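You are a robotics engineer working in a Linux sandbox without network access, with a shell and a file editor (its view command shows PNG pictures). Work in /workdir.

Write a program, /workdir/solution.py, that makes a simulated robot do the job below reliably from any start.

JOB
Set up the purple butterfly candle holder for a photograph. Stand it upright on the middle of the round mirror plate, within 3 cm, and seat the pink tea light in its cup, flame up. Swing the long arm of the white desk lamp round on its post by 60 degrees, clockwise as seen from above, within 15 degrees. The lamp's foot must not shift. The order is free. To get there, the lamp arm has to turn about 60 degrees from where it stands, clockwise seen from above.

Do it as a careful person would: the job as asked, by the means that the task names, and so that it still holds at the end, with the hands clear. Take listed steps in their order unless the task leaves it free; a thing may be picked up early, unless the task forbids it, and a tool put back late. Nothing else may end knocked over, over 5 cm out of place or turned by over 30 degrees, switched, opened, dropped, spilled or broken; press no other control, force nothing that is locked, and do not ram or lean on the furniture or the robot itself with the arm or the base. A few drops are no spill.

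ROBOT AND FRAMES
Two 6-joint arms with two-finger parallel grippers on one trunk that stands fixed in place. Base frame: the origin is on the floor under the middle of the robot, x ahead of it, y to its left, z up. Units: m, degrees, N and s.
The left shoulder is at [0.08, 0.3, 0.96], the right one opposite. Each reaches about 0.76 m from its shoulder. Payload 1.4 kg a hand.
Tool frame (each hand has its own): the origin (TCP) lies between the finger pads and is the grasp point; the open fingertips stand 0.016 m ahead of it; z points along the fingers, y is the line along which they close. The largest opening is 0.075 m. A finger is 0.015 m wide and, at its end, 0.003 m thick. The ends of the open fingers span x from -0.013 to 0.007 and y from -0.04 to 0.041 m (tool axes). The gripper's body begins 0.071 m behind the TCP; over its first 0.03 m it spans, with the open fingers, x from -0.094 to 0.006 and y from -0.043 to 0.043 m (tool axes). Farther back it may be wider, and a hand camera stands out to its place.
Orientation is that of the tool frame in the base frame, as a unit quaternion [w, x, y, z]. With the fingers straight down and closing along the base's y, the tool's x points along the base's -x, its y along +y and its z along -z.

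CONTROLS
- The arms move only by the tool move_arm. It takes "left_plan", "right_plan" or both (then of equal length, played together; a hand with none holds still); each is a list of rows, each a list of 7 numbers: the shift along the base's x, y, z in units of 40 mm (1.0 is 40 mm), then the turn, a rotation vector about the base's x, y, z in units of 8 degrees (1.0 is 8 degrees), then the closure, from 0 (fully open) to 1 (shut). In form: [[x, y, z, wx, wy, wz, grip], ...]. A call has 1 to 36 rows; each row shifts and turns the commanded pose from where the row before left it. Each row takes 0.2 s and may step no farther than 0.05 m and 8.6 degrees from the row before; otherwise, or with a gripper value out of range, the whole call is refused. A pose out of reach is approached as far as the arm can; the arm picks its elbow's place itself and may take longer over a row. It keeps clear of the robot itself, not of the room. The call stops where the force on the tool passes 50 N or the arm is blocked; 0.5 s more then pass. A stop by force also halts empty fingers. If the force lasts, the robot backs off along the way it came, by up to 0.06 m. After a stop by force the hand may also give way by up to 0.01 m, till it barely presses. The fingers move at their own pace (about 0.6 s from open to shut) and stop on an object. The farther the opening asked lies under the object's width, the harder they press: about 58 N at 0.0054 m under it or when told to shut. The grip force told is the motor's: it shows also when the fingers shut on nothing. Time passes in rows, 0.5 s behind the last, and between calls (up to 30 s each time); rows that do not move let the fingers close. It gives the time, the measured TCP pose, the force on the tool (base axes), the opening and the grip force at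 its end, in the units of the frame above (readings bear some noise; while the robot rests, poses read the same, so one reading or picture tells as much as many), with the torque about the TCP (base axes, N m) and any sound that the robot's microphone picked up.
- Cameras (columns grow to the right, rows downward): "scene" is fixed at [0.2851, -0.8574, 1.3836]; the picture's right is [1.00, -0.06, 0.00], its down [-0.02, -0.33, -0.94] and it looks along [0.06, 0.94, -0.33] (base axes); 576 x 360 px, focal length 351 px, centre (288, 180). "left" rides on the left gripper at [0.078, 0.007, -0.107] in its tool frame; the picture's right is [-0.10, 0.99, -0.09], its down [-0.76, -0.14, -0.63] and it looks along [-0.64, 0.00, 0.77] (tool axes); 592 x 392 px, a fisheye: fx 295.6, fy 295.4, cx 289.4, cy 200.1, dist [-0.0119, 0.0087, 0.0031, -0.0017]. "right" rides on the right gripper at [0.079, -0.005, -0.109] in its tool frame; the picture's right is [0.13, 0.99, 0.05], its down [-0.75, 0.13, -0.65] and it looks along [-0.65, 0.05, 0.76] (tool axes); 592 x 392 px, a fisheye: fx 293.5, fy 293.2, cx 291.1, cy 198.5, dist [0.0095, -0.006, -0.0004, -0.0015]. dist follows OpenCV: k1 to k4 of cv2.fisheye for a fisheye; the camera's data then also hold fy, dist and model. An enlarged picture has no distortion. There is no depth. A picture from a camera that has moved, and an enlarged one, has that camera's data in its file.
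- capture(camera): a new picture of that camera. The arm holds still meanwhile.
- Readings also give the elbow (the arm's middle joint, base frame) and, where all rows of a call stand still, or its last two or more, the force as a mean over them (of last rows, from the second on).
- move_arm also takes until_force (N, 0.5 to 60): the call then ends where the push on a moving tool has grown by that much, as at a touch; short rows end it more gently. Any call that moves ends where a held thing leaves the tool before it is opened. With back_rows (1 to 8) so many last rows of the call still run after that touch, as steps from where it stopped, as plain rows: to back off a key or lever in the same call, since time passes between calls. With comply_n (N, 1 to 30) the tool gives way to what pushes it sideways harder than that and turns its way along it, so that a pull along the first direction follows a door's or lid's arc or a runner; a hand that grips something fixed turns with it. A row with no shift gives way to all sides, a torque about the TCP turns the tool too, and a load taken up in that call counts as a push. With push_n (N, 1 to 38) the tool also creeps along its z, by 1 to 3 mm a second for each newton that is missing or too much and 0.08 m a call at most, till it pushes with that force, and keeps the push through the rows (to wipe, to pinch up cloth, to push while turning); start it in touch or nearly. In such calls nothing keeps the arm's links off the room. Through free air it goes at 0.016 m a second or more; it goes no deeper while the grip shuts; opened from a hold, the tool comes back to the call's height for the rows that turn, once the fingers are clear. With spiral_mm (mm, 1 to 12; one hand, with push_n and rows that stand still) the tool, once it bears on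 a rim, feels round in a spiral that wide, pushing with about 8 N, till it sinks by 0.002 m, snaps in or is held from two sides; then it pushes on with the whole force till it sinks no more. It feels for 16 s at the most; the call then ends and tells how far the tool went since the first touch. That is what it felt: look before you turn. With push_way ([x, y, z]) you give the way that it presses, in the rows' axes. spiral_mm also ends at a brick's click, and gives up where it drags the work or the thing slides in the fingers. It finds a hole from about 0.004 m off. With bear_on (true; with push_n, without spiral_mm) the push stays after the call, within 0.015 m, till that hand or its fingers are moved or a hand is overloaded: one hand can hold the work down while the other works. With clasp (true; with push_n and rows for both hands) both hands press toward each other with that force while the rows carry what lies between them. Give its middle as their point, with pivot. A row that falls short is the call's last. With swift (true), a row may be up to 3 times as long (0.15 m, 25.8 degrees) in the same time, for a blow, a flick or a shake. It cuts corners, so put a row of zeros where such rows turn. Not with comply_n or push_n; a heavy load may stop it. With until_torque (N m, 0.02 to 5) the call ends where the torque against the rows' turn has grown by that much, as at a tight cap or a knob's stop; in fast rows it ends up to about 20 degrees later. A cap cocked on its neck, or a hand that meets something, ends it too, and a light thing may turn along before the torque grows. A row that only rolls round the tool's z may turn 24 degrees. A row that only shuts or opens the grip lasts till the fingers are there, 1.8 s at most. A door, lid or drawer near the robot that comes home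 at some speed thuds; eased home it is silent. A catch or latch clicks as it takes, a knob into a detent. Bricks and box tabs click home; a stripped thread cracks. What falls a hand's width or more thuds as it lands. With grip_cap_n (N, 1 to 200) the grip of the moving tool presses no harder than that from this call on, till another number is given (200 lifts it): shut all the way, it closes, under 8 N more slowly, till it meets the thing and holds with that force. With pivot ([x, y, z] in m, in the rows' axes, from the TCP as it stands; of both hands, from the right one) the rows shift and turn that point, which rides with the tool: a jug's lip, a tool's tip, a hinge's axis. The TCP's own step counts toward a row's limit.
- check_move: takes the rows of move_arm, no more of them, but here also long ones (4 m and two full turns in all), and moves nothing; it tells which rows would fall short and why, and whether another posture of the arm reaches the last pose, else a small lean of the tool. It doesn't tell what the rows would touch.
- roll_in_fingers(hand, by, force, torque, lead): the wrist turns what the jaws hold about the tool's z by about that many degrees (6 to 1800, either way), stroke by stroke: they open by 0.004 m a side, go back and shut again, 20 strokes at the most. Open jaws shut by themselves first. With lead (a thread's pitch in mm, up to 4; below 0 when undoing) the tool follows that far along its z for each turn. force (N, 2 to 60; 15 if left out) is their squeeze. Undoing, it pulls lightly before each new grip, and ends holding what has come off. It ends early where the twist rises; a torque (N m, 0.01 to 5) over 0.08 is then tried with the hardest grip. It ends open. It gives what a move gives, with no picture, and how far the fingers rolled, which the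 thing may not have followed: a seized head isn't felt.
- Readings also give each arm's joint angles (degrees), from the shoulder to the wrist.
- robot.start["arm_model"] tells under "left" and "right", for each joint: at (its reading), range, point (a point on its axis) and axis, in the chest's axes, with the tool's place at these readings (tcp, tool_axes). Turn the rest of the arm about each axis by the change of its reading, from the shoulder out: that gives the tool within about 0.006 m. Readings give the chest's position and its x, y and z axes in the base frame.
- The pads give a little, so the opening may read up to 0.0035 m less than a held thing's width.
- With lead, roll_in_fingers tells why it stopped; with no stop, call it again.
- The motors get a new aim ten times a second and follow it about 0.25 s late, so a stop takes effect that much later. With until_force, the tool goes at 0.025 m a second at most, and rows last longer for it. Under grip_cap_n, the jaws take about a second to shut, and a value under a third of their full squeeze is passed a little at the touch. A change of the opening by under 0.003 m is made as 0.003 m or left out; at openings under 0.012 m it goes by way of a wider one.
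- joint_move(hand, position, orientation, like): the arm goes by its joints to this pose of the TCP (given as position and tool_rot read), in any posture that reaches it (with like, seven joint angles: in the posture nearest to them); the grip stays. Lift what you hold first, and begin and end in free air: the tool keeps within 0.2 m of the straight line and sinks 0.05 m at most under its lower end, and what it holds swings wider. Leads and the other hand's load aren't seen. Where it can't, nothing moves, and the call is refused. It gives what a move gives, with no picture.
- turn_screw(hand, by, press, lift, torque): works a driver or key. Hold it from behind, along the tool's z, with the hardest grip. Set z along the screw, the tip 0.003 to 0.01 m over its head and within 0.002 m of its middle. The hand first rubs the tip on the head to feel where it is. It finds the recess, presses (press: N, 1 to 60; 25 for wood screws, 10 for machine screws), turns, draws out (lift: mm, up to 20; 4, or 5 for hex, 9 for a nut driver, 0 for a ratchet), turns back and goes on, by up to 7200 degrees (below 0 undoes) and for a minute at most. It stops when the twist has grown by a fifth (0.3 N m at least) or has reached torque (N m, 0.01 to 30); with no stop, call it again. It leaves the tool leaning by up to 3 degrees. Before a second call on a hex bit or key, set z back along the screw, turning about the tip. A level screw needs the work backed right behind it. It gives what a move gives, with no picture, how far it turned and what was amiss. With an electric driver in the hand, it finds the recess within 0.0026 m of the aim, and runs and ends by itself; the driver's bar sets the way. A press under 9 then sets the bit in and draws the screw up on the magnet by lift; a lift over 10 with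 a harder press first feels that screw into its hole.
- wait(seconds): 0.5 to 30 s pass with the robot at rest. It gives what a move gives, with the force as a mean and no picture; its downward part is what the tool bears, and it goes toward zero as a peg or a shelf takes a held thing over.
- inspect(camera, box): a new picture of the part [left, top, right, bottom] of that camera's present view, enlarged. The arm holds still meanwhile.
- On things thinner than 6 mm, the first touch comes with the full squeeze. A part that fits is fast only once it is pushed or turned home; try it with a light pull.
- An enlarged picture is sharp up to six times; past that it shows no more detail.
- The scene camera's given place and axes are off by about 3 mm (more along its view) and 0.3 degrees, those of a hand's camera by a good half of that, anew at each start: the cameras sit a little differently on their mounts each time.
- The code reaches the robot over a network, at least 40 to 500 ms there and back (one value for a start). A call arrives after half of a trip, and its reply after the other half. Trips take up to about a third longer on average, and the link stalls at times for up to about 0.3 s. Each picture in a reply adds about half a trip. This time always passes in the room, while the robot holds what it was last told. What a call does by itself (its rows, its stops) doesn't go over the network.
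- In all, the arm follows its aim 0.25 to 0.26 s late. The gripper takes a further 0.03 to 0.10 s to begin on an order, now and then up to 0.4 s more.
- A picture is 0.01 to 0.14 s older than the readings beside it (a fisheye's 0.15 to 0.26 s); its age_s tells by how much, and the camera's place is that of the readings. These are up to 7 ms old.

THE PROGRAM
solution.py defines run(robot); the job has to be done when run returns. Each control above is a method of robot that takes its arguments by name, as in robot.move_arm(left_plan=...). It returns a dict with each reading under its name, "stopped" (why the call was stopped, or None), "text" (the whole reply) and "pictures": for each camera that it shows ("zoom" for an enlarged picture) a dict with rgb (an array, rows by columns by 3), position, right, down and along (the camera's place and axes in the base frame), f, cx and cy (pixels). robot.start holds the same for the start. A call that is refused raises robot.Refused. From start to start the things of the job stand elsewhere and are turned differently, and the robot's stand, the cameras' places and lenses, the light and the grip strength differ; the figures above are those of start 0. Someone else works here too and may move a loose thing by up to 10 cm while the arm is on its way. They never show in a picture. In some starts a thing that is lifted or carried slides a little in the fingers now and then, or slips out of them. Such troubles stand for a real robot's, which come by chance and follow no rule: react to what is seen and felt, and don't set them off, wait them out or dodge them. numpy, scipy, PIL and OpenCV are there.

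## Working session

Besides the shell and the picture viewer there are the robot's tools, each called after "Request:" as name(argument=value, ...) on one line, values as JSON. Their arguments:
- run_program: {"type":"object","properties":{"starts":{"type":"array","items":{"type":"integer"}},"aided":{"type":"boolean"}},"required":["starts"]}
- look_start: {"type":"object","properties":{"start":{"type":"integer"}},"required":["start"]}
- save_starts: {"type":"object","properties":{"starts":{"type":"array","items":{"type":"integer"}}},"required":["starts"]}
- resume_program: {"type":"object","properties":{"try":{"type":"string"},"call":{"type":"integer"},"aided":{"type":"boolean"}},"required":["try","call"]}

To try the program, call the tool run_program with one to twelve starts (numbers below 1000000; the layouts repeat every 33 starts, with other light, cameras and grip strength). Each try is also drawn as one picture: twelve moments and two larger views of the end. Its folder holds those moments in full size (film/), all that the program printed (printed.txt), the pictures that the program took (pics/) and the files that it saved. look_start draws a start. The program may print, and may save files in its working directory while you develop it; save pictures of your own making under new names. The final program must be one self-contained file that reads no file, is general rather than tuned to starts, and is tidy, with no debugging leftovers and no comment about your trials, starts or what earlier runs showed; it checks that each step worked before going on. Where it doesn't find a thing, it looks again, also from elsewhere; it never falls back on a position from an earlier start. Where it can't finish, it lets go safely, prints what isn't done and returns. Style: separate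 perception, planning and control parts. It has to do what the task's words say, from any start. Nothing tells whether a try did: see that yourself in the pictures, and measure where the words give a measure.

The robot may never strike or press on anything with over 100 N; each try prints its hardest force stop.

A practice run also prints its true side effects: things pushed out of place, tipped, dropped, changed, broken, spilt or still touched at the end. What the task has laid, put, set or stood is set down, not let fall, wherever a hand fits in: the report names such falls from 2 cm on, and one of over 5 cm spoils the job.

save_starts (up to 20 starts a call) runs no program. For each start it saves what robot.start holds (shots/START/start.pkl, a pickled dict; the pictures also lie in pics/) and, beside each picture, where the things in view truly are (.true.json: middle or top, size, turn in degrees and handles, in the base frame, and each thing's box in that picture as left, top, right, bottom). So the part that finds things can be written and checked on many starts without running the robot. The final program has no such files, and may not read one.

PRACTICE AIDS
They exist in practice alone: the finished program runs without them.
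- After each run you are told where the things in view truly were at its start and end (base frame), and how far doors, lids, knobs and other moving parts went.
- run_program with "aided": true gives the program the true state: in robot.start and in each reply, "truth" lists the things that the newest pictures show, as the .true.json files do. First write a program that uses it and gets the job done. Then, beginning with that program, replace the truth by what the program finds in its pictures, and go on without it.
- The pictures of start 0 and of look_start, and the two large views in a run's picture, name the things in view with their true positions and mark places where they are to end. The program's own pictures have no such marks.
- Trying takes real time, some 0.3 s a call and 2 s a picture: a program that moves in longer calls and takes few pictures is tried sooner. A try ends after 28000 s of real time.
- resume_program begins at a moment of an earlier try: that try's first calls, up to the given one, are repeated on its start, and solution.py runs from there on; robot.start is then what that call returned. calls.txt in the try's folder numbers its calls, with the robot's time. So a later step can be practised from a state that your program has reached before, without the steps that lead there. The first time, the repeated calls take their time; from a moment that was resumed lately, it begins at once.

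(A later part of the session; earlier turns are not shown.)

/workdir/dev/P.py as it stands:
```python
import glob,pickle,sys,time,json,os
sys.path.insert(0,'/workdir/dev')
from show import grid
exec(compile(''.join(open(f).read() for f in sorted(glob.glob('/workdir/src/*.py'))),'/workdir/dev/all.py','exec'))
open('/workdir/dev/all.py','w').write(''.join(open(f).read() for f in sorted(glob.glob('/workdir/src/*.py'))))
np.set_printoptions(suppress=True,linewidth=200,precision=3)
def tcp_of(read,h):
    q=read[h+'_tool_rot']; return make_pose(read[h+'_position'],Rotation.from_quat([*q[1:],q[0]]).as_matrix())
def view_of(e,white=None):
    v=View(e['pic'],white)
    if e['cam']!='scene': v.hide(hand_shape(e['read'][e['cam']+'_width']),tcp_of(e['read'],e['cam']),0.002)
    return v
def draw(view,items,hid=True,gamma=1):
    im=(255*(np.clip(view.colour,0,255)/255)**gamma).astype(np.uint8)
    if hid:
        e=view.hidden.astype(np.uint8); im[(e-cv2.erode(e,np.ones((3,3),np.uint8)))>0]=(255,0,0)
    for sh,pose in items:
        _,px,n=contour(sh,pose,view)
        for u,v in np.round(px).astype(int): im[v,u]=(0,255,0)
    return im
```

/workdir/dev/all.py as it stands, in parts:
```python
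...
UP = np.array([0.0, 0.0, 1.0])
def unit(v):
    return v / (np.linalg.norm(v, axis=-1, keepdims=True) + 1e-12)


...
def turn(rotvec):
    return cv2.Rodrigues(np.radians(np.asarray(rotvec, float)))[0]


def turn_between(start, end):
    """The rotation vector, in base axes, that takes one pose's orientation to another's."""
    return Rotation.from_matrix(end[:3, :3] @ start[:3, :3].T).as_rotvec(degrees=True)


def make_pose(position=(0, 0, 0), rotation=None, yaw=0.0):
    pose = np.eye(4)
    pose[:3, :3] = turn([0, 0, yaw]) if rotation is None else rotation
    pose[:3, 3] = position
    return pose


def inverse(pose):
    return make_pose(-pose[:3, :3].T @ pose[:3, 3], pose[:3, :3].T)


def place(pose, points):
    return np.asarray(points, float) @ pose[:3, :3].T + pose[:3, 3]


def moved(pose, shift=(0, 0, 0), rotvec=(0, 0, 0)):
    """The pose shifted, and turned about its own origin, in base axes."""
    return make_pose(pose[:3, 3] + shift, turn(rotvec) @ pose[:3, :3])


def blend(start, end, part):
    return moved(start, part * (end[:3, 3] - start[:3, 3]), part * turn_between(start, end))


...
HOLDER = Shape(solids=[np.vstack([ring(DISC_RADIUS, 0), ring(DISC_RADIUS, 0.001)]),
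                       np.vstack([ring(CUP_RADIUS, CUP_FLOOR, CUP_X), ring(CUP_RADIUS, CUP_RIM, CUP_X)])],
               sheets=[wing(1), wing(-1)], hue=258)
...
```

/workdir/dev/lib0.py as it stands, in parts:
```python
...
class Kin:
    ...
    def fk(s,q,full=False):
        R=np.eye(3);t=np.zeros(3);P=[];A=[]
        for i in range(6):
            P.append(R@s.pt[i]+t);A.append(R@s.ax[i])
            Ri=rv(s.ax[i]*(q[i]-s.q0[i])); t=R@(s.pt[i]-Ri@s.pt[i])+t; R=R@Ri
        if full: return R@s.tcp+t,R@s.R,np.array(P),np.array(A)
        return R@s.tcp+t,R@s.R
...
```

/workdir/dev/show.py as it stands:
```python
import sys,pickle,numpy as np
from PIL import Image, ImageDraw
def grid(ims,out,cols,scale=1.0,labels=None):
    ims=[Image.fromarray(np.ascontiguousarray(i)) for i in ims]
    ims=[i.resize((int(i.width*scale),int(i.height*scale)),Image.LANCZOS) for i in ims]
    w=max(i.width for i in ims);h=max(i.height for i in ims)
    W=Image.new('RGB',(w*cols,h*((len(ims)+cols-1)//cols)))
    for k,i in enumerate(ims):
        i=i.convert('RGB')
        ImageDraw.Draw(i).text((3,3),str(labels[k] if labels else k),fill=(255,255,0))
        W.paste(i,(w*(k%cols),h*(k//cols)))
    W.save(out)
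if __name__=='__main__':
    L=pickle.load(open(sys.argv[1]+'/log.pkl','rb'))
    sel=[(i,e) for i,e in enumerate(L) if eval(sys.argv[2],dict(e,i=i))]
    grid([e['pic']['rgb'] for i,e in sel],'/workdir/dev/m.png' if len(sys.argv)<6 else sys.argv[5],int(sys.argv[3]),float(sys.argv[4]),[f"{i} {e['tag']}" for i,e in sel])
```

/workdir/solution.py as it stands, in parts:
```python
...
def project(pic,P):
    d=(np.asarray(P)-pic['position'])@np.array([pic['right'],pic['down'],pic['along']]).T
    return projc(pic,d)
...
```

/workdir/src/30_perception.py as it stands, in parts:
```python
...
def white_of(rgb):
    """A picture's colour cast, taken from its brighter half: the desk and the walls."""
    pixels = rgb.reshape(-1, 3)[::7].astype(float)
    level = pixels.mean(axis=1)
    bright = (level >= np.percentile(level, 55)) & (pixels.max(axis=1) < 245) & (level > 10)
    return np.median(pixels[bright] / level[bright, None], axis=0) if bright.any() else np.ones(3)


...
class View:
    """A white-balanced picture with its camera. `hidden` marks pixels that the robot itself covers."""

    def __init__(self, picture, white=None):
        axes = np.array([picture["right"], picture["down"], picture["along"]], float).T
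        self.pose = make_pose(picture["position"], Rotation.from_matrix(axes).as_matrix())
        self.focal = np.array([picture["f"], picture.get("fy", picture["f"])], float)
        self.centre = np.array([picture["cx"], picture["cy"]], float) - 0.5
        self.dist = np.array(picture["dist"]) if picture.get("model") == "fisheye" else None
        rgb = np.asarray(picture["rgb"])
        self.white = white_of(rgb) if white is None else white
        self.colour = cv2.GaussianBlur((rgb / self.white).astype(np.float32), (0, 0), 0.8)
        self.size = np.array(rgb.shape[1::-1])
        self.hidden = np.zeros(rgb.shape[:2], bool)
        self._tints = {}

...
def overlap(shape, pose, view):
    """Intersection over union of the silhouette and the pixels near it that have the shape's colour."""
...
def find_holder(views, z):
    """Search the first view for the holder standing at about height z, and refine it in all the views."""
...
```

View /workdir/dev/m.png

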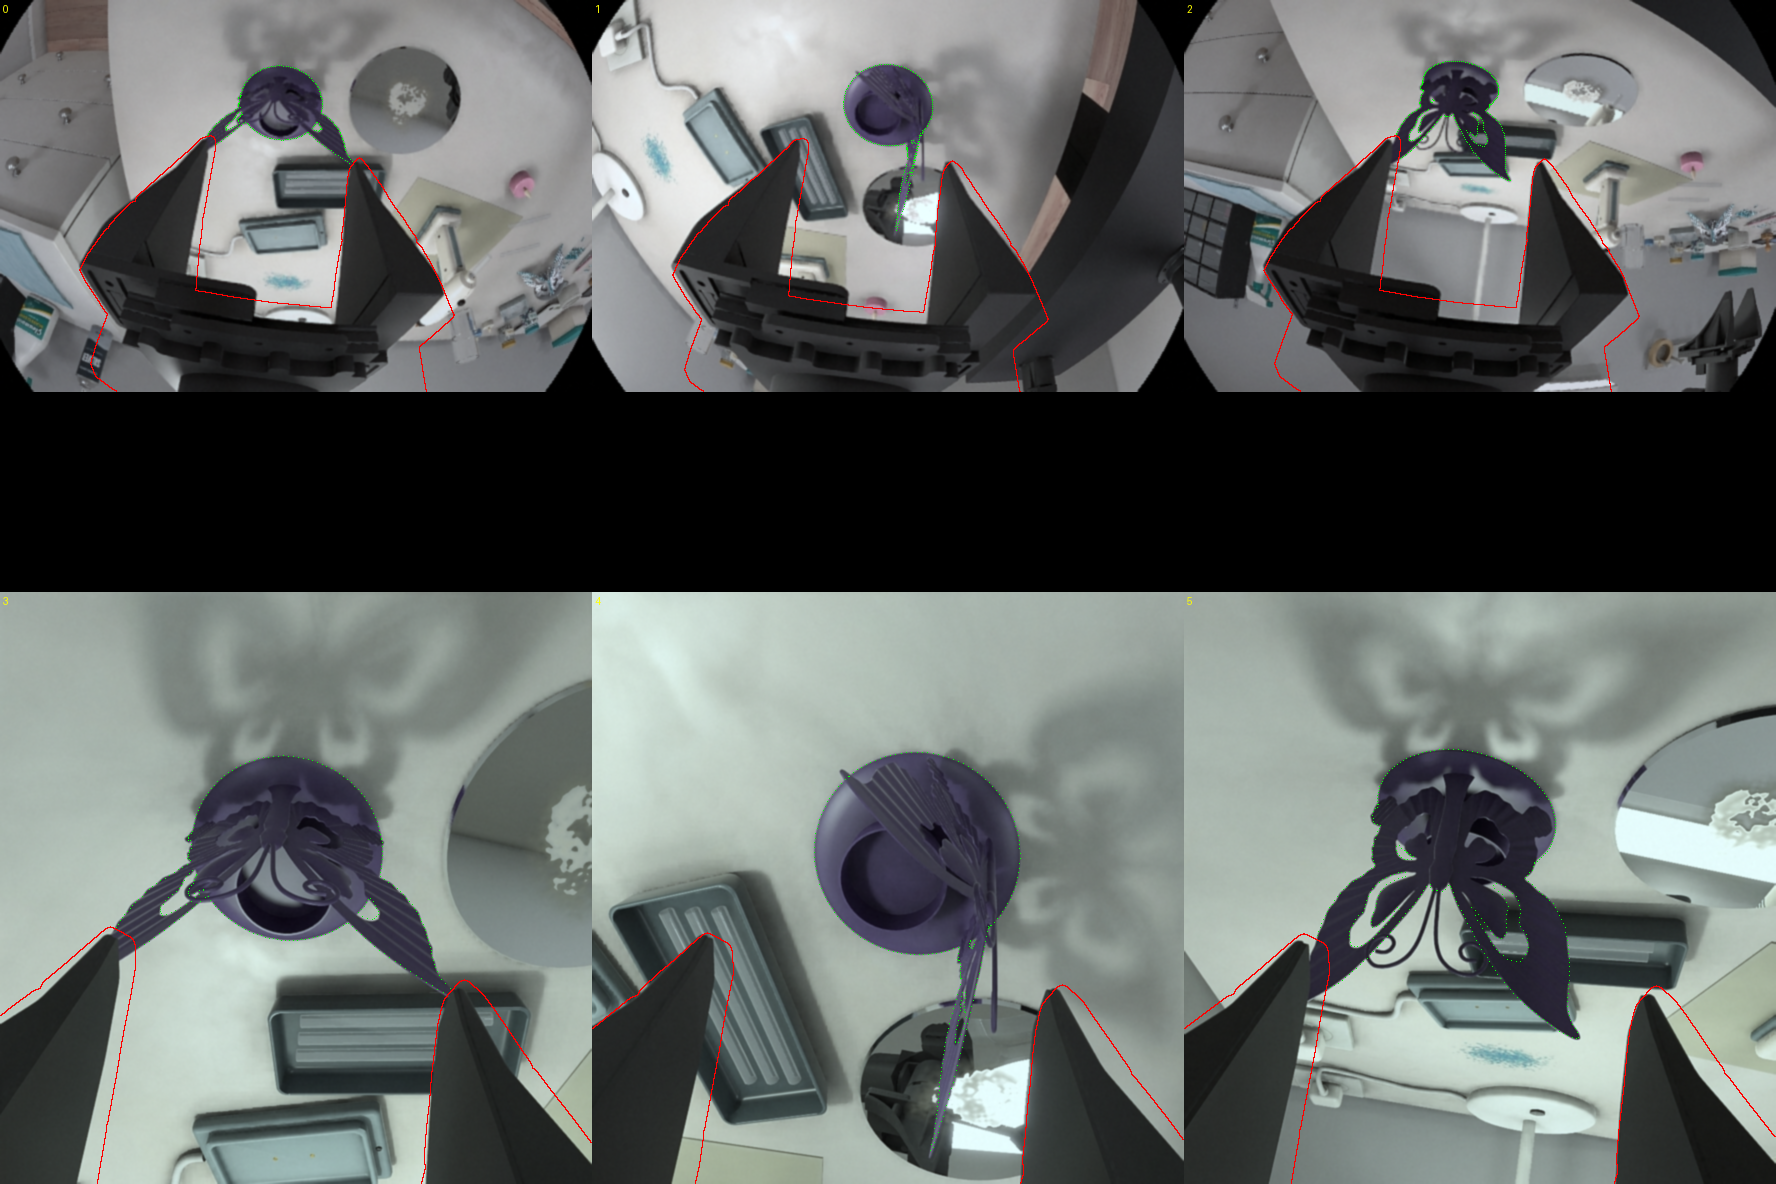

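```bash
cd /workdir; python3 - <<'E'
import re
p='src/30_perception.py'; s=open(p).read()
s=s.replace("def __init__(self, picture, white=None):","def __init__(self, picture):").replace("""        self.white = white_of(rgb) if white is None else white
        self.colour = cv2.GaussianBlur((rgb / self.white)""","""        self.colour = cv2.GaussianBlur((rgb / white_of(rgb))""")
open(p,'w').write(s)
p='dev/P.py'; s=open(p).read().replace("View(e['pic'],white)","View(e['pic'])"); open(p,'w').write(s)
E
cat > src/50_kin.py <<'E'
# ======================================================================================
# Planning
# ======================================================================================

REAL_JOINTS = [0, 1, 3, 4, 5, 6]
FINGERS_DOWN = np.diag([-1.0, 1.0, -1.0])


def hand_rotation(yaw, lean):
    """Fingers down with the camera behind them, seen along `yaw`; `lean` tips the wrist ahead, away from the camera."""
    return turn([0, 0, yaw]) @ turn([0, lean, 0]) @ FINGERS_DOWN


class Kinematics:
    """Closed-form inverse kinematics: an upright axis, three parallel ones, and two that cross in the wrist."""

    def __init__(self, model, chest):
        points = place(chest, np.array(model["point"])[REAL_JOINTS])
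        axes = np.array(model["axis"])[REAL_JOINTS] @ chest[:3, :3].T
        tool = chest @ make_pose(model["tcp"], np.array(model["tool_axes"]).T)
        wrist = points[4] + axes[4] * ((points[5] - points[4]) @ axes[4])
        self.base = np.r_[points[0, :2], points[1, 2]]
        chain = [self.base, points[1], points[2], points[3], wrist]
        self.lengths = np.linalg.norm(np.diff(chain, axis=0), axis=1)
        self.wrist = place(inverse(tool), wrist)
        self.limits = np.array(model["range"])[REAL_JOINTS].T
        side, along = unit(np.cross(UP, wrist - self.base)), tool[:3, 2]
        self.signs = np.sign([axes[0] @ UP, *(-axes[1:4] @ side), np.cross(axes[4], along) @ side, axes[5] @ along])
        self.zero = np.zeros(6)
        self.zero = np.array(model["at"])[REAL_JOINTS] - self.solve([tool])[0][0]

    def solve(self, poses):
        """For each pose: the joint angles, the joints' places, and how far inside the joint limits it lies."""
        poses = np.asarray(poses)
        offset, upper, fore, link = self.lengths
        along = poses[:, :3, 2]
        wrist = poses[:, :3, 3] + poses[:, :3, :3] @ self.wrist
        out = unit((wrist - self.base) * [1, 1, 0])
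        side = np.cross(UP, out)
        sideways = (along * side).sum(axis=1)
        ahead = unit(along - sideways[:, None] * side)
        shoulder, knuckle = self.base + offset * out, wrist - link * ahead

        def elevation(v):
            return np.arctan2(v[:, 2], (v * out).sum(axis=1))

        span = np.linalg.norm(knuckle - shoulder, axis=1)
        raised = elevation(knuckle - shoulder) + np.arccos(
            np.clip((upper ** 2 + span ** 2 - fore ** 2) / (2 * upper * span), -1, 1))
        elbow = shoulder + upper * (np.cos(raised)[:, None] * out + np.sin(raised)[:, None] * UP)
        forearm, hinge = elevation(knuckle - elbow), np.cross(side, ahead)
        roll = np.arctan2(-(hinge * poses[:, :3, 1]).sum(axis=1), (hinge * poses[:, :3, 0]).sum(axis=1))
        angles = np.c_[np.arctan2(out[:, 1], out[:, 0]), raised, forearm - raised, elevation(ahead) - forearm,
                       np.arcsin(np.clip(sideways, -1, 1)), roll]
        angles = self.zero + self.signs * np.degrees(angles)
        slack = np.minimum(angles - self.limits[0], self.limits[1] - angles).min(axis=1)
        slack = np.minimum(slack, 1000 * (upper + fore - span))
        return angles, np.stack([shoulder, elbow, knuckle, wrist], axis=1), slack


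E
cat > dev/e3.py <<'E'
import pickle
def tcp_of(read,h):
    q=read[h+'_tool_rot']; return make_pose(read[h+'_position'],Rotation.from_quat([*q[1:],q[0]]).as_matrix())
def run(robot):
    log=[]
    try: main(robot,log)
    finally: pickle.dump(log,open('log.pkl','wb'))
def main(robot,log):
    np.set_printoptions(suppress=True,precision=2,linewidth=200)
    st=robot.start; T={t['name']:t for t in st['truth']}; H=T['plain butterfly candle holder']
    c=np.array(H['centre']); z0=H['foot_top_z'][0]
    kin={h:Kinematics(st['arm_model'][h],make_pose(st['chest position'])) for h in('left','right')}
    aim={h:tcp_of(st,h) for h in kin}; last=[st]
    def go(h,P):
        d=P[:3,3]-aim[h][:3,3]; w=turn_between(aim[h],P); n=int(max(1,np.ceil(np.linalg.norm(d)/.04),np.ceil(np.linalg.norm(w)/8)))
        r=robot.move_arm(**{h+'_plan':[[*map(float,d/n/.04),*map(float,w/n/8),0]]*n}); aim[h]=P; last[0]=r; return tcp_of(r,h)
    def shot(h,tag):
        last[0]=robot.wait(seconds=.5); r=robot.capture(camera=h)
        log.append(dict(cam=h,tag=tag,box=None,pic=r['pictures'][h],aim=aim[h],read={k:v for k,v in last[0].items() if k not in('pictures','text')},H=H,model=st['arm_model']))
    rng=np.random.default_rng(0)
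    park={'left':make_pose([.28,.42,1.0],hand_rotation(20,-15)),'right':make_pose([.28,-.42,1.0],hand_rotation(-20,-15))}
    for h in kin: go(h,moved(aim[h],[0,0,.09])); go(h,park[h])
    for h in ('right','left'):
        n=0
        for it in range(5000):
            R=hand_rotation(rng.uniform(-180,180),rng.uniform(-65,25))@turn([0,0,rng.uniform(-25,25)])
            p=np.r_[rng.uniform(.2,.5),c[1]+rng.uniform(-.3,.4),z0+rng.uniform(.165,.24)]
            P=make_pose(p,R); cam=place(P,[.079,0,-.108]); d=unit(c-cam)@R
            if not(-.55<d[0]<-.25 and abs(d[1])<.55 and d[2]>0) or cam[2]<.93: continue
            a,J,sl=kin[h].solve([blend(aim[h],P,t) for t in np.linspace(0.1,1,15)])
            if sl.min()<4 or J[:,2:,0].max()>.47: continue
            Q=go(h,P); shot(h,'v'); n+=1
            if n<3: print(h,(Q-P)[:3,3]*1000,a[-1]-np.array(last[0][h+'_joint angles'])[REAL_JOINTS])
            if n==12:
                for tgt in ([0,0,0],[2,0,0],[0,0,0],[0,2,0],[0,-2,0],[0,-2,-10]):
                    G=moved(P,np.array(tgt)/1000); es=[]
                    for k in range(6):
                        Q=tcp_of(last[0],h); Q=go(h,moved(aim[h],(G-Q)[:3,3],turn_between(Q,G))); es.append((G-Q)[:3,3]*1000)
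                    print(tgt,' '.join(str(e.round(1)) for e in es)); shot(h,'fine')
            if n==24: break
        go(h,park[h])
    go('left',moved(aim['left'],[0,0,.2])); print([l for l in last[0]['text'].split('\n') if not l.startswith(('left_','right_','chest'))],last[0]['stopped'])
E
cat src/*.py dev/e3.py > solution.py
```

```text
(no output)
```

Request:
run_program(starts=[24,57], aided=true)

```text
start 24: the program ran to its end; ended at 211 s after 211 calls; force stops 0; side effects: none; picture: runs/006_start24/film.png
truly, at the start (base frame, m): plain butterfly candle holder middle [0.281, -0.038, 0.813], turned -69.0 degrees; mirror candle plate top [0.225, 0.124, 0.763], turned -19.0 degrees; pink battery tea light middle [0.248, 0.284, 0.778], turned 146.0 degrees; plain holder cup top [0.288, -0.035, 0.764], turned -61.0 degrees; lamp arm middle [0.678, 0.014, 1.171], turned to 50.0 degrees (shut -60.0, open 60.0); hot glue stick middle [0.46, 0.307, 0.872], turned -20.0 degrees; glue gun switch middle [0.479, 0.3, 0.893], slid to 0.0 (shut 0.0, open 0.007); glue gun trigger middle [0.497, 0.294, 0.837], slid to -0.0 (shut 0.0, open 0.008); cordless glue gun middle [0.515, 0.288, 0.825], turned -20.0 degrees; hot glue stick middle [0.417, 0.393, 0.764], turned 133.0 degrees; silicone glue mat middle [0.523, 0.323, 0.76], turned -117.0 degrees; hot glue stick middle [0.474, 0.466, 0.764], turned 142.0 degrees; mirror candle plate middle [0.225, 0.124, 0.761], turned -19.0 degrees; hot glue stick middle [0.428, 0.039, 0.765], turned -57.0 degrees; glue stick tray middle [0.416, 0.036, 0.769], turned -57.0 degrees; hot glue stick middle [0.416, 0.034, 0.765], turned -57.0 degrees
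truly, at the end (base frame, m): plain butterfly candle holder middle [0.281, -0.038, 0.813], turned -69.0 degrees; mirror candle plate top [0.225, 0.124, 0.763], turned -19.0 degrees; pink battery tea light middle [0.248, 0.284, 0.778], turned 146.0 degrees; plain holder cup top [0.288, -0.035, 0.764], turned -61.0 degrees; lamp arm middle [0.678, 0.014, 1.171], turned to 50.0 degrees (shut -60.0, open 60.0); hot glue stick middle [0.46, 0.307, 0.872], turned -20.0 degrees; hot glue stick middle [0.417, 0.393, 0.764], turned 133.0 degrees; cordless glue gun middle [0.515, 0.288, 0.825], turned -20.0 degrees; silicone glue mat middle [0.523, 0.323, 0.76], turned -117.0 degrees; mirror candle plate middle [0.225, 0.124, 0.761], turned -19.0 degrees
truly, parts that move: lamp arm turns from -60 (shut) to 60 (open) degrees: 50 at the start, 50 to 50 on the way, 50 at the end; glue gun switch slides from 0 (shut) to 7 (open) mm: 0 at the start, 0 to 0 on the way, 0 at the end; glue gun trigger slides from 0 (shut) to 8 (open) mm: -0 at the start, -0 to -0 on the way, -0 at the end; lamp key slides from 0 (shut) to 2 (open) mm: -0 at the start, -0 to -0 on the way, -0 at the end
right [-1.18 -5.18  0.49] [ 0.27  1.   -1.06  0.12  0.12  0.36]
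right [-1.04 -1.93  3.81] [-0.15  0.83 -0.28 -0.17 -0.41 -0.14]
[0, 0, 0] [ 0.5 -0.1 -3.4] [-0.5 -0.3 -1.6] [-1.3 -0.8 -0.7] [ 0.  -0.3  1.9] [ 0.  -0.3  1.9] [0.1 1.  1.7]
[2, 0, 0] [ 1.1  0.7 -1.1] [ 0.2  0.  -0.6] [ 0.2  0.  -0.5] [-1.9 -1.5 -1. ] [-0.4 -0.4  0.9] [-0.4  0.   0.9]
[0, 0, 0] [-1.8 -0.1  0.8] [-0.1  0.5  1.7] [1.1 1.  1.7] [ 0.2  0.5 -0.9] [ 0.3  0.4 -0.8] [ 0.5  0.1 -0.7]
[0, 2, 0] [ 1.2  1.3 -0.9] [ 0.2  0.1 -1.7] [-1.3 -2.  -0.7] [-0.3 -1.1  0.1] [1.2 0.5 1.4] [ 0.5 -0.1  0.5]
[0, -2, 0] [-0.6 -2.6  0.7] [-0.6 -0.1  1.7] [-0.4  1.8 -0.1] [0.5 1.4 0.1] [ 0.3  0.2 -0.7] [ 0.1  0.6 -0.7]
[0, -2, -10] [-1.6 -1.9 -5.9] [0.4 0.7 1. ] [0.5 0.6 0.9] [0.6 0.6 1.9] [0.6 0.3 0.1] [ 0.1 -0.3  0.1]
left [-0.66  2.48  0.41] [ 0.1   0.63 -0.53  0.28 -0.45 -0.6 ]
left [-1.89  2.08  2.1 ] [ 0.04  0.56 -0.3  -0.34  0.17 -0.33]
[0, 0, 0] [ 1.1 -0.3  0.6] [-0.3 -0.8 -0.4] [0.1 0.2 0. ] [-0.4 -0.3  0.1] [-0.3 -0.2  0.1] [-0.2 -0.2  0.1]
[2, 0, 0] [ 1.3 -0.1  0.5] [ 0.9 -0.8  0.7] [ 0.4  0.2 -0.2] [-0.2 -0.3  0. ] [-0.2 -0.3  0. ] [-0.1 -0.4 -0.1]
[0, 0, 0] [-2.2  0.4 -0.4] [-0.4  0.9 -1.3] [ 0.8  0.6 -0.3] [ 0.3  0.2 -0.3] [0.3 0.2 0.1] [ 0.1 -0.2  0.1]
[0, 2, 0] [-0.2  1.4  0. ] [-0.7  0.  -0.2] [-0.6  0.  -0.1] [-0.4  0.2 -0.2] [ 0.6 -0.9  0.5] [ 0.8 -0.6  0.6]
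[0, -2, 0] [ 1.7 -2.5  0.4] [ 1.1 -0.8  1. ] [0.1 0.1 0.1] [-0.   0.   0.9] [-1.   0.7 -0.4] [-0.9  0.8 -0.5]
[0, -2, -10] [-0.2  0.3 -2.1] [-0.7 -0.1  0.4] [-0.   0.5  0.2] [-0.   0.5  0.3] [-0.2  0.   0.2] [-0.1  0.1  0.2]
['clock: 210.9', 'left hand out of reach, approached as far as the arm can: row 3 (row 3: joint 4 at its end (1 is at the shoulder); short by 0.026 m and 0.0 degrees)', "left joints allow a turn about the tool's z of: [110.0, -130.0]"] None

start 57: the program ran to its end; ended at 246 s after 211 calls; force stops 0; side effects: none; picture: runs/006_start57/film.png
truly, at the start (base frame, m): plain butterfly candle holder middle [0.281, -0.038, 0.813], turned -69.0 degrees; mirror candle plate top [0.225, 0.124, 0.763], turned -19.0 degrees; pink battery tea light middle [0.248, 0.284, 0.778], turned 146.0 degrees; plain holder cup top [0.288, -0.035, 0.764], turned -61.0 degrees; lamp arm middle [0.678, 0.014, 1.171], turned to 50.0 degrees (shut -60.0, open 60.0); hot glue stick middle [0.46, 0.307, 0.872], turned -20.0 degrees; glue gun switch middle [0.479, 0.3, 0.893], slid to 0.0 (shut 0.0, open 0.007); glue gun trigger middle [0.497, 0.294, 0.837], slid to -0.0 (shut 0.0, open 0.008); cordless glue gun middle [0.515, 0.288, 0.825], turned -20.0 degrees; hot glue stick middle [0.417, 0.393, 0.764], turned 133.0 degrees; silicone glue mat middle [0.523, 0.323, 0.76], turned -117.0 degrees; hot glue stick middle [0.474, 0.466, 0.764], turned 142.0 degrees; mirror candle plate middle [0.225, 0.124, 0.761], turned -19.0 degrees; hot glue stick middle [0.428, 0.039, 0.765], turned -57.0 degrees; glue stick tray middle [0.416, 0.036, 0.769], turned -57.0 degrees; hot glue stick middle [0.416, 0.034, 0.765], turned -57.0 degrees
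truly, at the end (base frame, m): plain butterfly candle holder middle [0.281, -0.038, 0.813], turned -69.0 degrees; mirror candle plate top [0.225, 0.124, 0.763], turned -19.0 degrees; pink battery tea light middle [0.248, 0.284, 0.778], turned 146.0 degrees; plain holder cup top [0.288, -0.035, 0.764], turned -61.0 degrees; lamp arm middle [0.678, 0.014, 1.171], turned to 50.0 degrees (shut -60.0, open 60.0); hot glue stick middle [0.46, 0.307, 0.872], turned -20.0 degrees; hot glue stick middle [0.417, 0.393, 0.764], turned 133.0 degrees; glue gun trigger middle [0.497, 0.294, 0.837], slid to -0.0 (shut 0.0, open 0.008); cordless glue gun middle [0.515, 0.288, 0.825], turned -20.0 degrees; hot glue stick middle [0.474, 0.466, 0.764], turned 142.0 degrees; silicone glue mat middle [0.523, 0.323, 0.76], turned -117.0 degrees; jewelled butterfly candle holder middle [0.484, 0.637, 0.778], turned 136.0 degrees; mirror candle plate middle [0.225, 0.124, 0.761], turned -19.0 degrees
truly, parts that move: lamp arm turns from -60 (shut) to 60 (open) degrees: 50 at the start, 50 to 50 on the way, 50 at the end; glue gun switch slides from 0 (shut) to 7 (open) mm: 0 at the start, 0 to 0 on the way, 0 at the end; glue gun trigger slides from 0 (shut) to 8 (open) mm: -0 at the start, -0 to -0 on the way, -0 at the end
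right [ 0.52 -2.48  1.69] [ 0.15  0.69 -0.52  0.19 -0.09  0.06]
right [-0.44 -0.83  3.21] [-0.16  0.74 -0.36  0.11 -0.41 -0.14]
[0, 0, 0] [-0.3 -1.6 -3.8] [-2.1 -0.1 -0.5] [-1.3 -0.4 -0.2] [ 0.1 -0.6  1. ] [0.9 0.5 2.2] [0.5 0.7 2. ]
[2, 0, 0] [2.  1.3 2.2] [-0.5 -0.6 -1.7] [-0.9 -1.  -1.7] [-0.8 -0.6 -1.7] [-0.9 -0.4 -1.6] [-0.8 -0.4 -1.5]
[0, 0, 0] [0.4 1.6 2.8] [0.5 0.2 2.7] [1.6 0.9 2.3] [0.7 0.1 0.4] [-0.2  0.1 -0.3] [-0.6 -1.3 -0.9]
[0, 2, 0] [ 0.4  0.1 -0.9] [ 0.3  0.  -1.4] [ 0.2  0.6 -2.3] [-0.3  0.5 -1.5] [-0.8 -0.8 -1.5] [-0.9 -0.8  0.7]
[0, -2, 0] [ 1.  -1.3  4. ] [0.4 0.2 3.6] [ 0.4  0.3 -0. ] [ 0.4  0.3 -0. ] [-1.1 -0.4 -2.7] [-0.1  0.5 -2.6]
[0, -2, -10] [-1.4 -0.7 -4.3] [-0.6  0.1  1.1] [-0.3  0.   1.1] [0.6 0.5 4.2] [0.5 0.1 2. ] [0.8 0.5 1.8]
left [0.24 1.28 0.61] [ 0.1   0.34 -0.31  0.16 -0.25 -0.41]
left [-2.09  3.58  0.9 ] [ 0.24  0.75 -0.67 -0.27  0.38 -0.13]
[0, 0, 0] [0.1 0.2 0. ] [ 1.2 -0.6 -0.2] [ 0.9 -1.   0.1] [ 1.1 -0.6  0.8] [-0.5  0.   0.1] [-0.6 -0.1  0.2]
[2, 0, 0] [ 0.2  0.9 -0.7] [-0.2  0.4 -0.6] [-0.2  0.1 -0.6] [-0.3 -0.3  0.6] [-0.3  0.2  0.4] [-0.6 -0.2  0.3]
[0, 0, 0] [-1.   1.2 -0.2] [-0.2  0.4 -0.9] [ 0.9 -0.5 -0.2] [ 0.8 -0.3 -0.1] [ 0.6 -0.5 -0.1] [ 0.8 -0.8  0.6]
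[0, 2, 0] [0.3 0.7 0.7] [-0.2  0.1  0.7] [-0.3  0.   0.7] [-0.4 -1.   0.5] [ 0.3 -0.1  0.3] [-0.5 -0.2  0.3]
[0, -2, 0] [ 0.4  0.  -1.8] [ 0.3  0.1 -1.7] [-0.  -0.2  2.2] [-0.4 -0.2  1.7] [-0.7  0.6 -1.5] [-0.8  0.7 -1.6]
[0, -2, -10] [-0.1  0.3 -3.1] [1.  0.1 0.8] [ 0.3 -0.5  0.7] [ 0.4 -0.4  0.8] [ 0.5 -0.2  1.4] [ 0.5 -0.2  1.3]
['clock: 245.8', 'left hand out of reach, approached as far as the arm can: row 3 (row 3: joint 4 at its end (1 is at the shoulder); short by 0.028 m and 0.0 degrees)', "left joints allow a turn about the tool's z of: [110.0, -130.0]"] None
```

```bash
cd /workdir/dev; cat > t2.py <<'E'
from P import *
from lib0 import Kin
for run in sys.argv[1:]:
  L=pickle.load(open(f'/workdir/runs/{run}/log.pkl','rb'))
  H=L[0]['H']; true=make_pose([*H['centre'][:2],H['foot_top_z'][0]],yaw=H['yaw']+90)
  for h in('right','left'):
    K=Kin(L[0]['model'][h],np.array([0,0,.96])); D=[]
    for e in L:
        if e['cam']!=h: continue
        f=find_holder([view_of(e)],.76); tcp=tcp_of(e['read'],h)
        if f is None or f.support<.7: print('miss',f and (f.support,f.length)); continue
        tt=true@inverse(f.pose)@tcp; q=np.array(e['read'][h+'_joint angles'])[REAL_JOINTS]
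        x,R,P,A=K.fk(q,True); 
        # error twist at the holder (that is where it is measured well)
        C=true@inverse(f.pose); o=place(f.pose,[0,0,.03])
        J=np.vstack([np.cross(A,o-P).T*np.pi/180*1000,A.T])
        err=np.r_[(place(C,o)-o)*1000,turn_between(tcp,tt)]
        com=[P[0],(P[1]+P[2])/2,(P[2]+P[3])/2,P[4],P[5],x+R@[-.044,0,-.09]]; m=[0,1.5,1,.45,.4,.6]
        tau=np.array([sum(A[j]@np.cross(com[k]-P[j],[0,0,-9.8*m[k]]) for k in range(j,6)) for j in range(6)])
        kk=Kinematics(L[0]['model'][h],make_pose([0,0,.96])); lag=kk.solve([e['aim']])[0][0]-kk.solve([tcp])[0][0]
        D.append((J,err,q,tau,lag,e['tag'],(tt-tcp)[:3,3]*1000))
    E=np.array([d[1] for d in D]); print(run,h,len(D),'raw rms',np.sqrt((E**2).mean(0)).round(1),'tcp err mean',np.mean([d[6] for d in D],0).round(1),'sd',np.std([d[6] for d in D],0).round(1))
    for name,F in (('off',lambda d:d[0]),('off+sag',lambda d:np.c_[d[0],(d[0]*d[3])[:,1:5]]),('off+base',lambda d:np.c_[d[0],np.eye(6)[:,:5]]),('off+sag+base',lambda d:np.c_[d[0],(d[0]*d[3])[:,1:5],np.eye(6)[:,:3]]),('off+sag+base+lash',lambda d:np.c_[d[0],(d[0]*d[3])[:,1:5],np.eye(6)[:,:3],d[0]*np.tanh(d[4]*5)])):
        w=np.tile([1,1,1,2,2,2],len(D)); A=np.vstack([F(d) for d in D]); x=np.linalg.lstsq(A*w[:,None],E.ravel()*w,rcond=None)[0]; r=(A@x-E.ravel()).reshape(-1,6)
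        print('  ',name,'rms',np.sqrt((r**2).mean(0)).round(2),x.round(2))
    print('   fine',np.std([d[1] for d in D if d[5]=='fine'],0).round(2))
E
python3 t2.py 006_start24 006_start57
```

```text
miss None
miss None
006_start24 right 16 raw rms [6.9 3.6 3.3 0.7 1.  3.9] tcp err mean [-0.4  0.3 -1.4] sd [10.6  5.5  3.6]
   off rms [2.29 2.38 1.55 0.56 1.01 2.93] [-0.2   0.38 -0.16 -0.61  0.52  2.27]
   off+sag rms [1.84 2.23 0.85 0.64 0.97 2.92] [-0.21 -0.38 -0.22 -0.56  0.42  2.37  0.12  0.    0.33  1.02]
   off+base rms [1.71 2.11 1.08 0.63 0.96 2.92] [-0.38  0.34 -0.63 -0.5   0.37  2.41 -3.49 -1.85 -2.66 -0.42 -0.03]
   off+sag+base rms [1.53 2.15 0.8  0.65 0.94 2.91] [-0.5  -0.36 -2.04  1.2   0.54  2.24  0.1   0.01 -0.05 -0.01 -3.63  0.22 -8.81]
   off+sag+base+lash rms [1.48 2.07 0.71 0.66 0.97 2.78] [-0.33 -0.01 -2.32  0.91  0.41  2.85  0.09  0.09 -0.38  0.69 -3.18  0.44 -6.96 -0.24 -0.19 -0.09  0.17 -0.08 -0.92]
   fine [0.24 0.39 0.26 0.21 0.04 0.23]
006_start24 left 30 raw rms [ 7.6 13.6  6.7  3.   1.4  1.8] tcp err mean [4.9 5.2 0.4] sd [4.8 2.9 2.3]
   off rms [1.67 2.11 1.15 0.54 0.66 1.12] [ 0.31  0.64 -0.97  1.58  2.73 -1.12]
   off+sag rms [1.23 2.1  1.12 0.54 0.65 1.1 ] [ 0.43  1.   -0.43  1.5   2.9  -1.05 -0.02 -0.17  0.74 -0.79]
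   off+base rms [1.22 1.47 0.98 0.46 0.64 0.92] [ 1.55  0.31  1.46 -0.42  2.6  -0.45  9.94  3.74  8.63  0.28 -0.21]
   off+sag+base rms [1.01 1.22 1.11 0.44 0.69 0.93] [ 1.66  0.02 -0.74  0.06  2.78 -0.36  0.04  0.34  0.32  0.37 10.55  2.74  7.37]
   off+sag+base+lash rms [0.85 1.08 1.08 0.44 0.68 0.94] [ 1.62  0.15 -0.48 -0.02  2.76 -0.4   0.04  0.28  0.34  0.2  10.01  3.    7.6  -0.18 -0.08 -0.04 -0.01 -0.04 -0.07]
   fine [0.39 0.24 0.23 0.08 0.02 0.08]
miss None
miss None
006_start57 right 16 raw rms [5.6 4.5 3.7 0.6 0.8 3.3] tcp err mean [-2.7  1.2  2. ] sd [5.8 5.4 2. ]
   off rms [1.54 2.23 0.99 0.43 0.98 2.3 ] [ 0.09  0.64 -1.15  0.24  0.69  2.17]
   off+sag rms [0.81 1.44 0.82 0.52 0.95 2.25] [-0.05  0.16 -2.02  0.45  0.39  2.2   0.1   0.13  0.19  1.85]
   off+base rms [0.97 1.09 0.54 0.49 0.84 2.22] [-0.69  0.79 -0.8  -0.66  0.53  1.97 -6.8   0.4   1.95 -0.41 -0.  ]
   off+sag+base rms [0.84 1.2  0.72 0.52 0.81 2.21] [-0.84  0.55 -1.73  0.19  0.53  1.8   0.06  0.05  0.01  0.73 -6.24  2.19 -0.02]
   off+sag+base+lash rms [0.83 1.01 0.71 0.57 0.82 2.13] [-1.04  0.77 -2.47  0.19  0.47  2.01  0.08  0.19 -0.02  0.92 -6.51  3.59  1.24 -0.03 -0.25 -0.1  -0.08  0.08 -0.63]
   fine [0.47 0.45 0.27 0.09 0.1  0.25]
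006_start57 left 30 raw rms [ 7.5 13.9  6.5  3.   1.5  6.7] tcp err mean [1.7 5.6 0.7] sd [15.4  2.9  2.9]
   off rms [1.71 1.89 1.34 0.66 0.95 6.62] [ 0.33  0.3  -0.61  1.5   2.81 -0.25]
   off+sag rms [1.36 1.77 1.33 0.63 0.95 6.62] [ 0.41  0.74 -2.38  1.64  2.9  -0.15 -0.02  0.24  0.56  0.04]
   off+base rms [1.26 1.77 1.3  0.6  0.96 6.62] [ 0.47  0.52  1.48 -0.56  2.82 -0.19  1.99 -0.54 10.71  0.02 -0.11]
   off+sag+base rms [1.05 1.45 1.34 0.61 0.97 6.62] [ 0.62  0.35 -2.38 -0.09  2.85 -0.05  0.02  0.67  0.02  0.72  3.14 -0.68  9.52]
   off+sag+base+lash rms [1.35 1.61 1.43 0.62 0.98 6.51] [ 0.48  0.52 -3.06 -0.26  2.76 -0.41  0.01  0.84 -0.15  0.06  2.52 -0.92 10.76 -0.21 -0.06 -0.06 -0.07 -0.12  0.84]
   fine [0.28 0.39 0.42 0.08 0.05 0.08]
```

```bash
cd /workdir/dev; cat > t3.py <<'E'
from P import *
ims=[];lab=[]
for run in sys.argv[1:]:
  L=pickle.load(open(f'/workdir/runs/{run}/log.pkl','rb'))
  H=L[0]['H']; true=make_pose([*H['centre'][:2],H['foot_top_z'][0]],yaw=H['yaw']+90)
  for i,e in enumerate(L):
        v=view_of(e); f=find_holder([v],.76); h=e['cam']; tcp=tcp_of(e['read'],h)
        if f: r=turn_between(f.pose,true); print(i,h[0],'%.2f %.2f %.2f'%(f.support,f.length,overlap(HOLDER,f.pose,v)),r.round(1),end=' | ')
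        if f is None or abs(r[2]-(-2 if h=='right' else -1))>4 or f.support<.75: ims.append(draw(v,[(HOLDER,f.pose)] if f else [])); lab.append(i)
grid(ims[:9],'m.png',3,1,lab)
E
python3 t3.py 006_start57
```

```text
0 r 0.90 0.45 0.94 [ 0.7 -1.  -2.5] | 1 r 0.85 0.32 0.94 [-0.3 -0.9 -0.8] | 2 r 0.90 0.48 0.94 [-0.2 -1.4 -2.4] | 3 r 0.94 0.33 0.95 [ 0.   0.4 -7.3] | 4 r 0.88 0.61 0.87 [ 0.7 -0.9 -2.5] | 5 r 0.89 0.61 0.87 [ 0.7 -0.9 -2.6] | 6 r 0.92 0.66 0.85 [-0.2  0.3 -2.2] | 7 r 0.93 0.66 0.87 [-0.3  0.3 -2.5] | 9 r 0.81 0.54 0.85 [ 0.5 -0.3 -1.8] | 11 r 0.94 0.58 0.85 [-0.   1.8 -8.8] | 12 r 0.93 0.52 0.94 [-0.9 -0.3 -1.3] | 13 r 0.90 0.49 0.95 [-0.7 -0.3 -1.2] | 14 r 0.90 0.51 0.94 [-0.8 -0.2 -1.6] | 15 r 0.91 0.51 0.94 [-0.8 -0.3 -1.3] | 16 r 0.89 0.49 0.94 [-0.6 -0.  -0.7] | 17 r 0.89 0.49 0.95 [-0.8 -0.4 -1.1] | 18 l 0.77 0.42 0.93 [ 3.  -0.7 -1.5] | 19 l 0.90 0.72 0.95 [ 3.2 -2.1 -1.7] | 20 l 0.75 0.39 0.94 [ 2.4 -1.7 -1.9] | 21 l 0.95 0.54 0.94 [ 3.  -1.8 -1.5] | 22 l 0.90 0.66 0.94 [ 3.3 -2.2 -1.9] | 23 l 0.88 0.57 0.94 [ 3.  -2.3 -1.4] | 24 l 0.93 0.67 0.88 [ 2.5 -2.  -0.8] | 25 l 0.90 0.59 0.94 [ 3.8 -1.2 -1.3] | 26 l 0.76 0.42 0.93 [ 3.5 -0.4 -2. ] | 27 l 0.87 0.68 0.91 [ 2.7  0.7 -0.3] | 28 l 0.85 0.31 0.95 [ 1.2  2.8 35.4] | 29 l 0.89 0.60 0.94 [ 3.3 -1.2 -0.6] | 30 l 0.89 0.58 0.94 [ 3.1 -1.2 -0.5] | 31 l 0.89 0.57 0.94 [ 3.3 -1.1 -0.7] | 32 l 0.86 0.58 0.94 [ 3.2 -1.2 -0.5] | 33 l 0.91 0.59 0.94 [ 3.2 -1.1 -0.5] | 34 l 0.91 0.59 0.94 [ 3.3 -1.2 -0.6] | 35 l 0.88 0.57 0.94 [ 3.1 -1.2 -0.6] | 36 l 0.86 0.57 0.94 [ 2.7 -1.8 -1.8] | 37 l 0.90 0.64 0.94 [ 3.1 -0.3 -2.6] | 38 l 0.87 0.73 0.91 [ 3.8  0.7 -5.4] | 39 l 0.86 0.61 0.92 [ 3.5 -0.6 -1.7] | 40 l 0.89 0.65 0.88 [ 0.5  1.5 -2. ] | 41 l 0.87 0.47 0.95 [ 1.4 -2.4 -2.1] | 42 l 0.88 0.44 0.94 [ 3.  -1.9 -1.1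] | 43 l 0.79 0.50 0.92 [ 2.4 -1.3 -1.8] | 44 l 0.93 0.36 0.96 [ 1.5 -0.1 -1. ] | 45 l 0.86 0.72 0.93 [ 3.4 -1.7 -1.3] | 46 l 0.93 0.60 0.93 [ 2.7 -2.2 -1.5] | 47 l 0.89 0.77 0.93 [ 3.4 -0.6 -1.4] | 
```

View /workdir/dev/m.png

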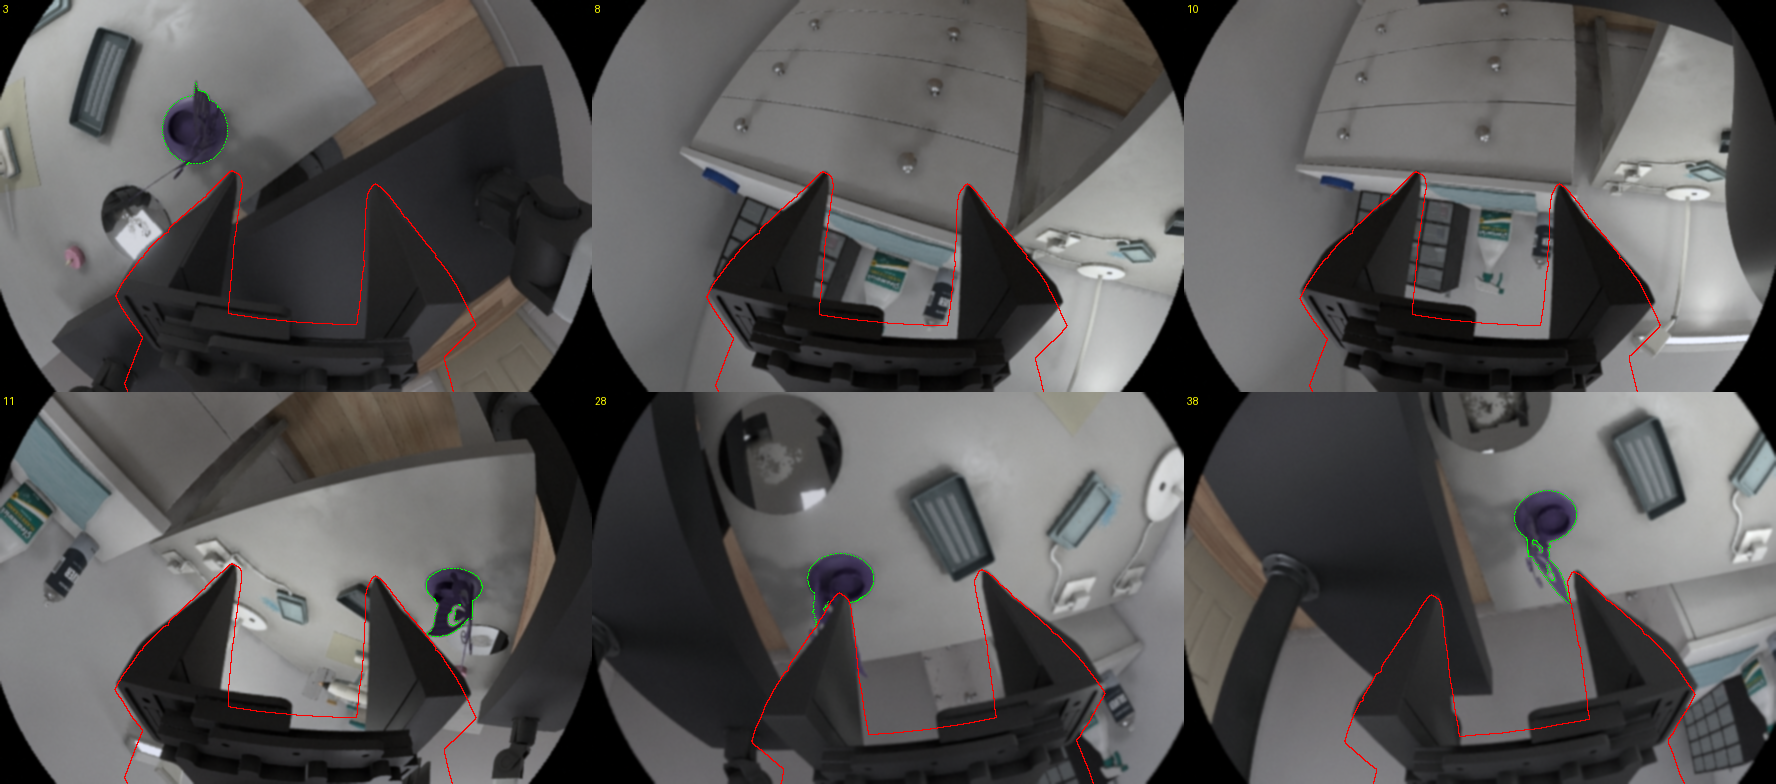

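```bash
cd /workdir; cat > dev/e4.py <<'E'
import pickle
def tcp_of(read,h):
    q=read[h+'_tool_rot']; return make_pose(read[h+'_position'],Rotation.from_quat([*q[1:],q[0]]).as_matrix())
def run(robot):
    log=[]
    try: main(robot,log)
    finally: pickle.dump(log,open('log.pkl','wb'))
def main(robot,log):
    st=robot.start; T={}
    def upd(r):
        for t in r['truth']: T.setdefault(t['name'],{}).update(t)
    upd(st)
    kin={h:Kinematics(st['arm_model'][h],make_pose(st['chest position'])) for h in('left','right')}
    aim={h:tcp_of(st,h) for h in kin}; last=[st]
    def go(h,P,g=0):
        d=P[:3,3]-aim[h][:3,3]; w=turn_between(aim[h],P); n=int(max(1,np.ceil(np.linalg.norm(d)/.04),np.ceil(np.linalg.norm(w)/8)))
        r=robot.move_arm(**{h+'_plan':[[*map(float,d/n/.04),*map(float,w/n/8),g]]*n}); aim[h]=P; last[0]=r
        if 'out of reach' in r['text']: print('short',h,P[:3,3])
    def shot(h,tag,box=None):
        r=robot.capture(camera=h) if box is None else robot.inspect(camera=h,box=box); upd(r); pic=r['pictures'][h if box is None else 'zoom']
        log.append(dict(cam=h,tag=tag,box=box,pic=pic,read={k:v for k,v in last[0].items() if k not in('pictures','text')},truth=T,model=st['arm_model'])); return View(pic)
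    S={'left':1,'right':-1}
    for h in kin: go(h,moved(aim[h],[0,0,.1]))
    for k,(x,y,lean) in enumerate(((.25,.17,-3),(.33,.28,-5))):
        for h in kin: go(h,make_pose([x,S[h]*y,1.0],hand_rotation(0,lean)))
        last[0]=robot.wait(seconds=.5)
        for h in kin: shot(h,'s%d'%k)
        if k==0:
            v=shot('scene','s0'); L=T['lamp arm']; piv=np.array(L['pivot']); e=piv+(np.array(L['handles'][0])-piv)*1.4
            for pts in ([piv,e],[piv-[0,0,.41],piv-[0,0,.3]]):
                px=v.project(np.array(pts)); a=np.clip(px.min(0)-30,0,v.size); b=np.clip(px.max(0)+30,0,v.size)
                if (b-a).min()>20: shot('scene','lz',[int(t) for t in (*a,*b)])
    for h in kin: go(h,make_pose([.40,S[h]*.28,1.03],hand_rotation(-S[h]*15,-72)),1)
    last[0]=robot.wait(seconds=.5)
    for h in kin: shot(h,'l')
E
cat src/*.py dev/e4.py > solution.py
```

```text
(no output)
```

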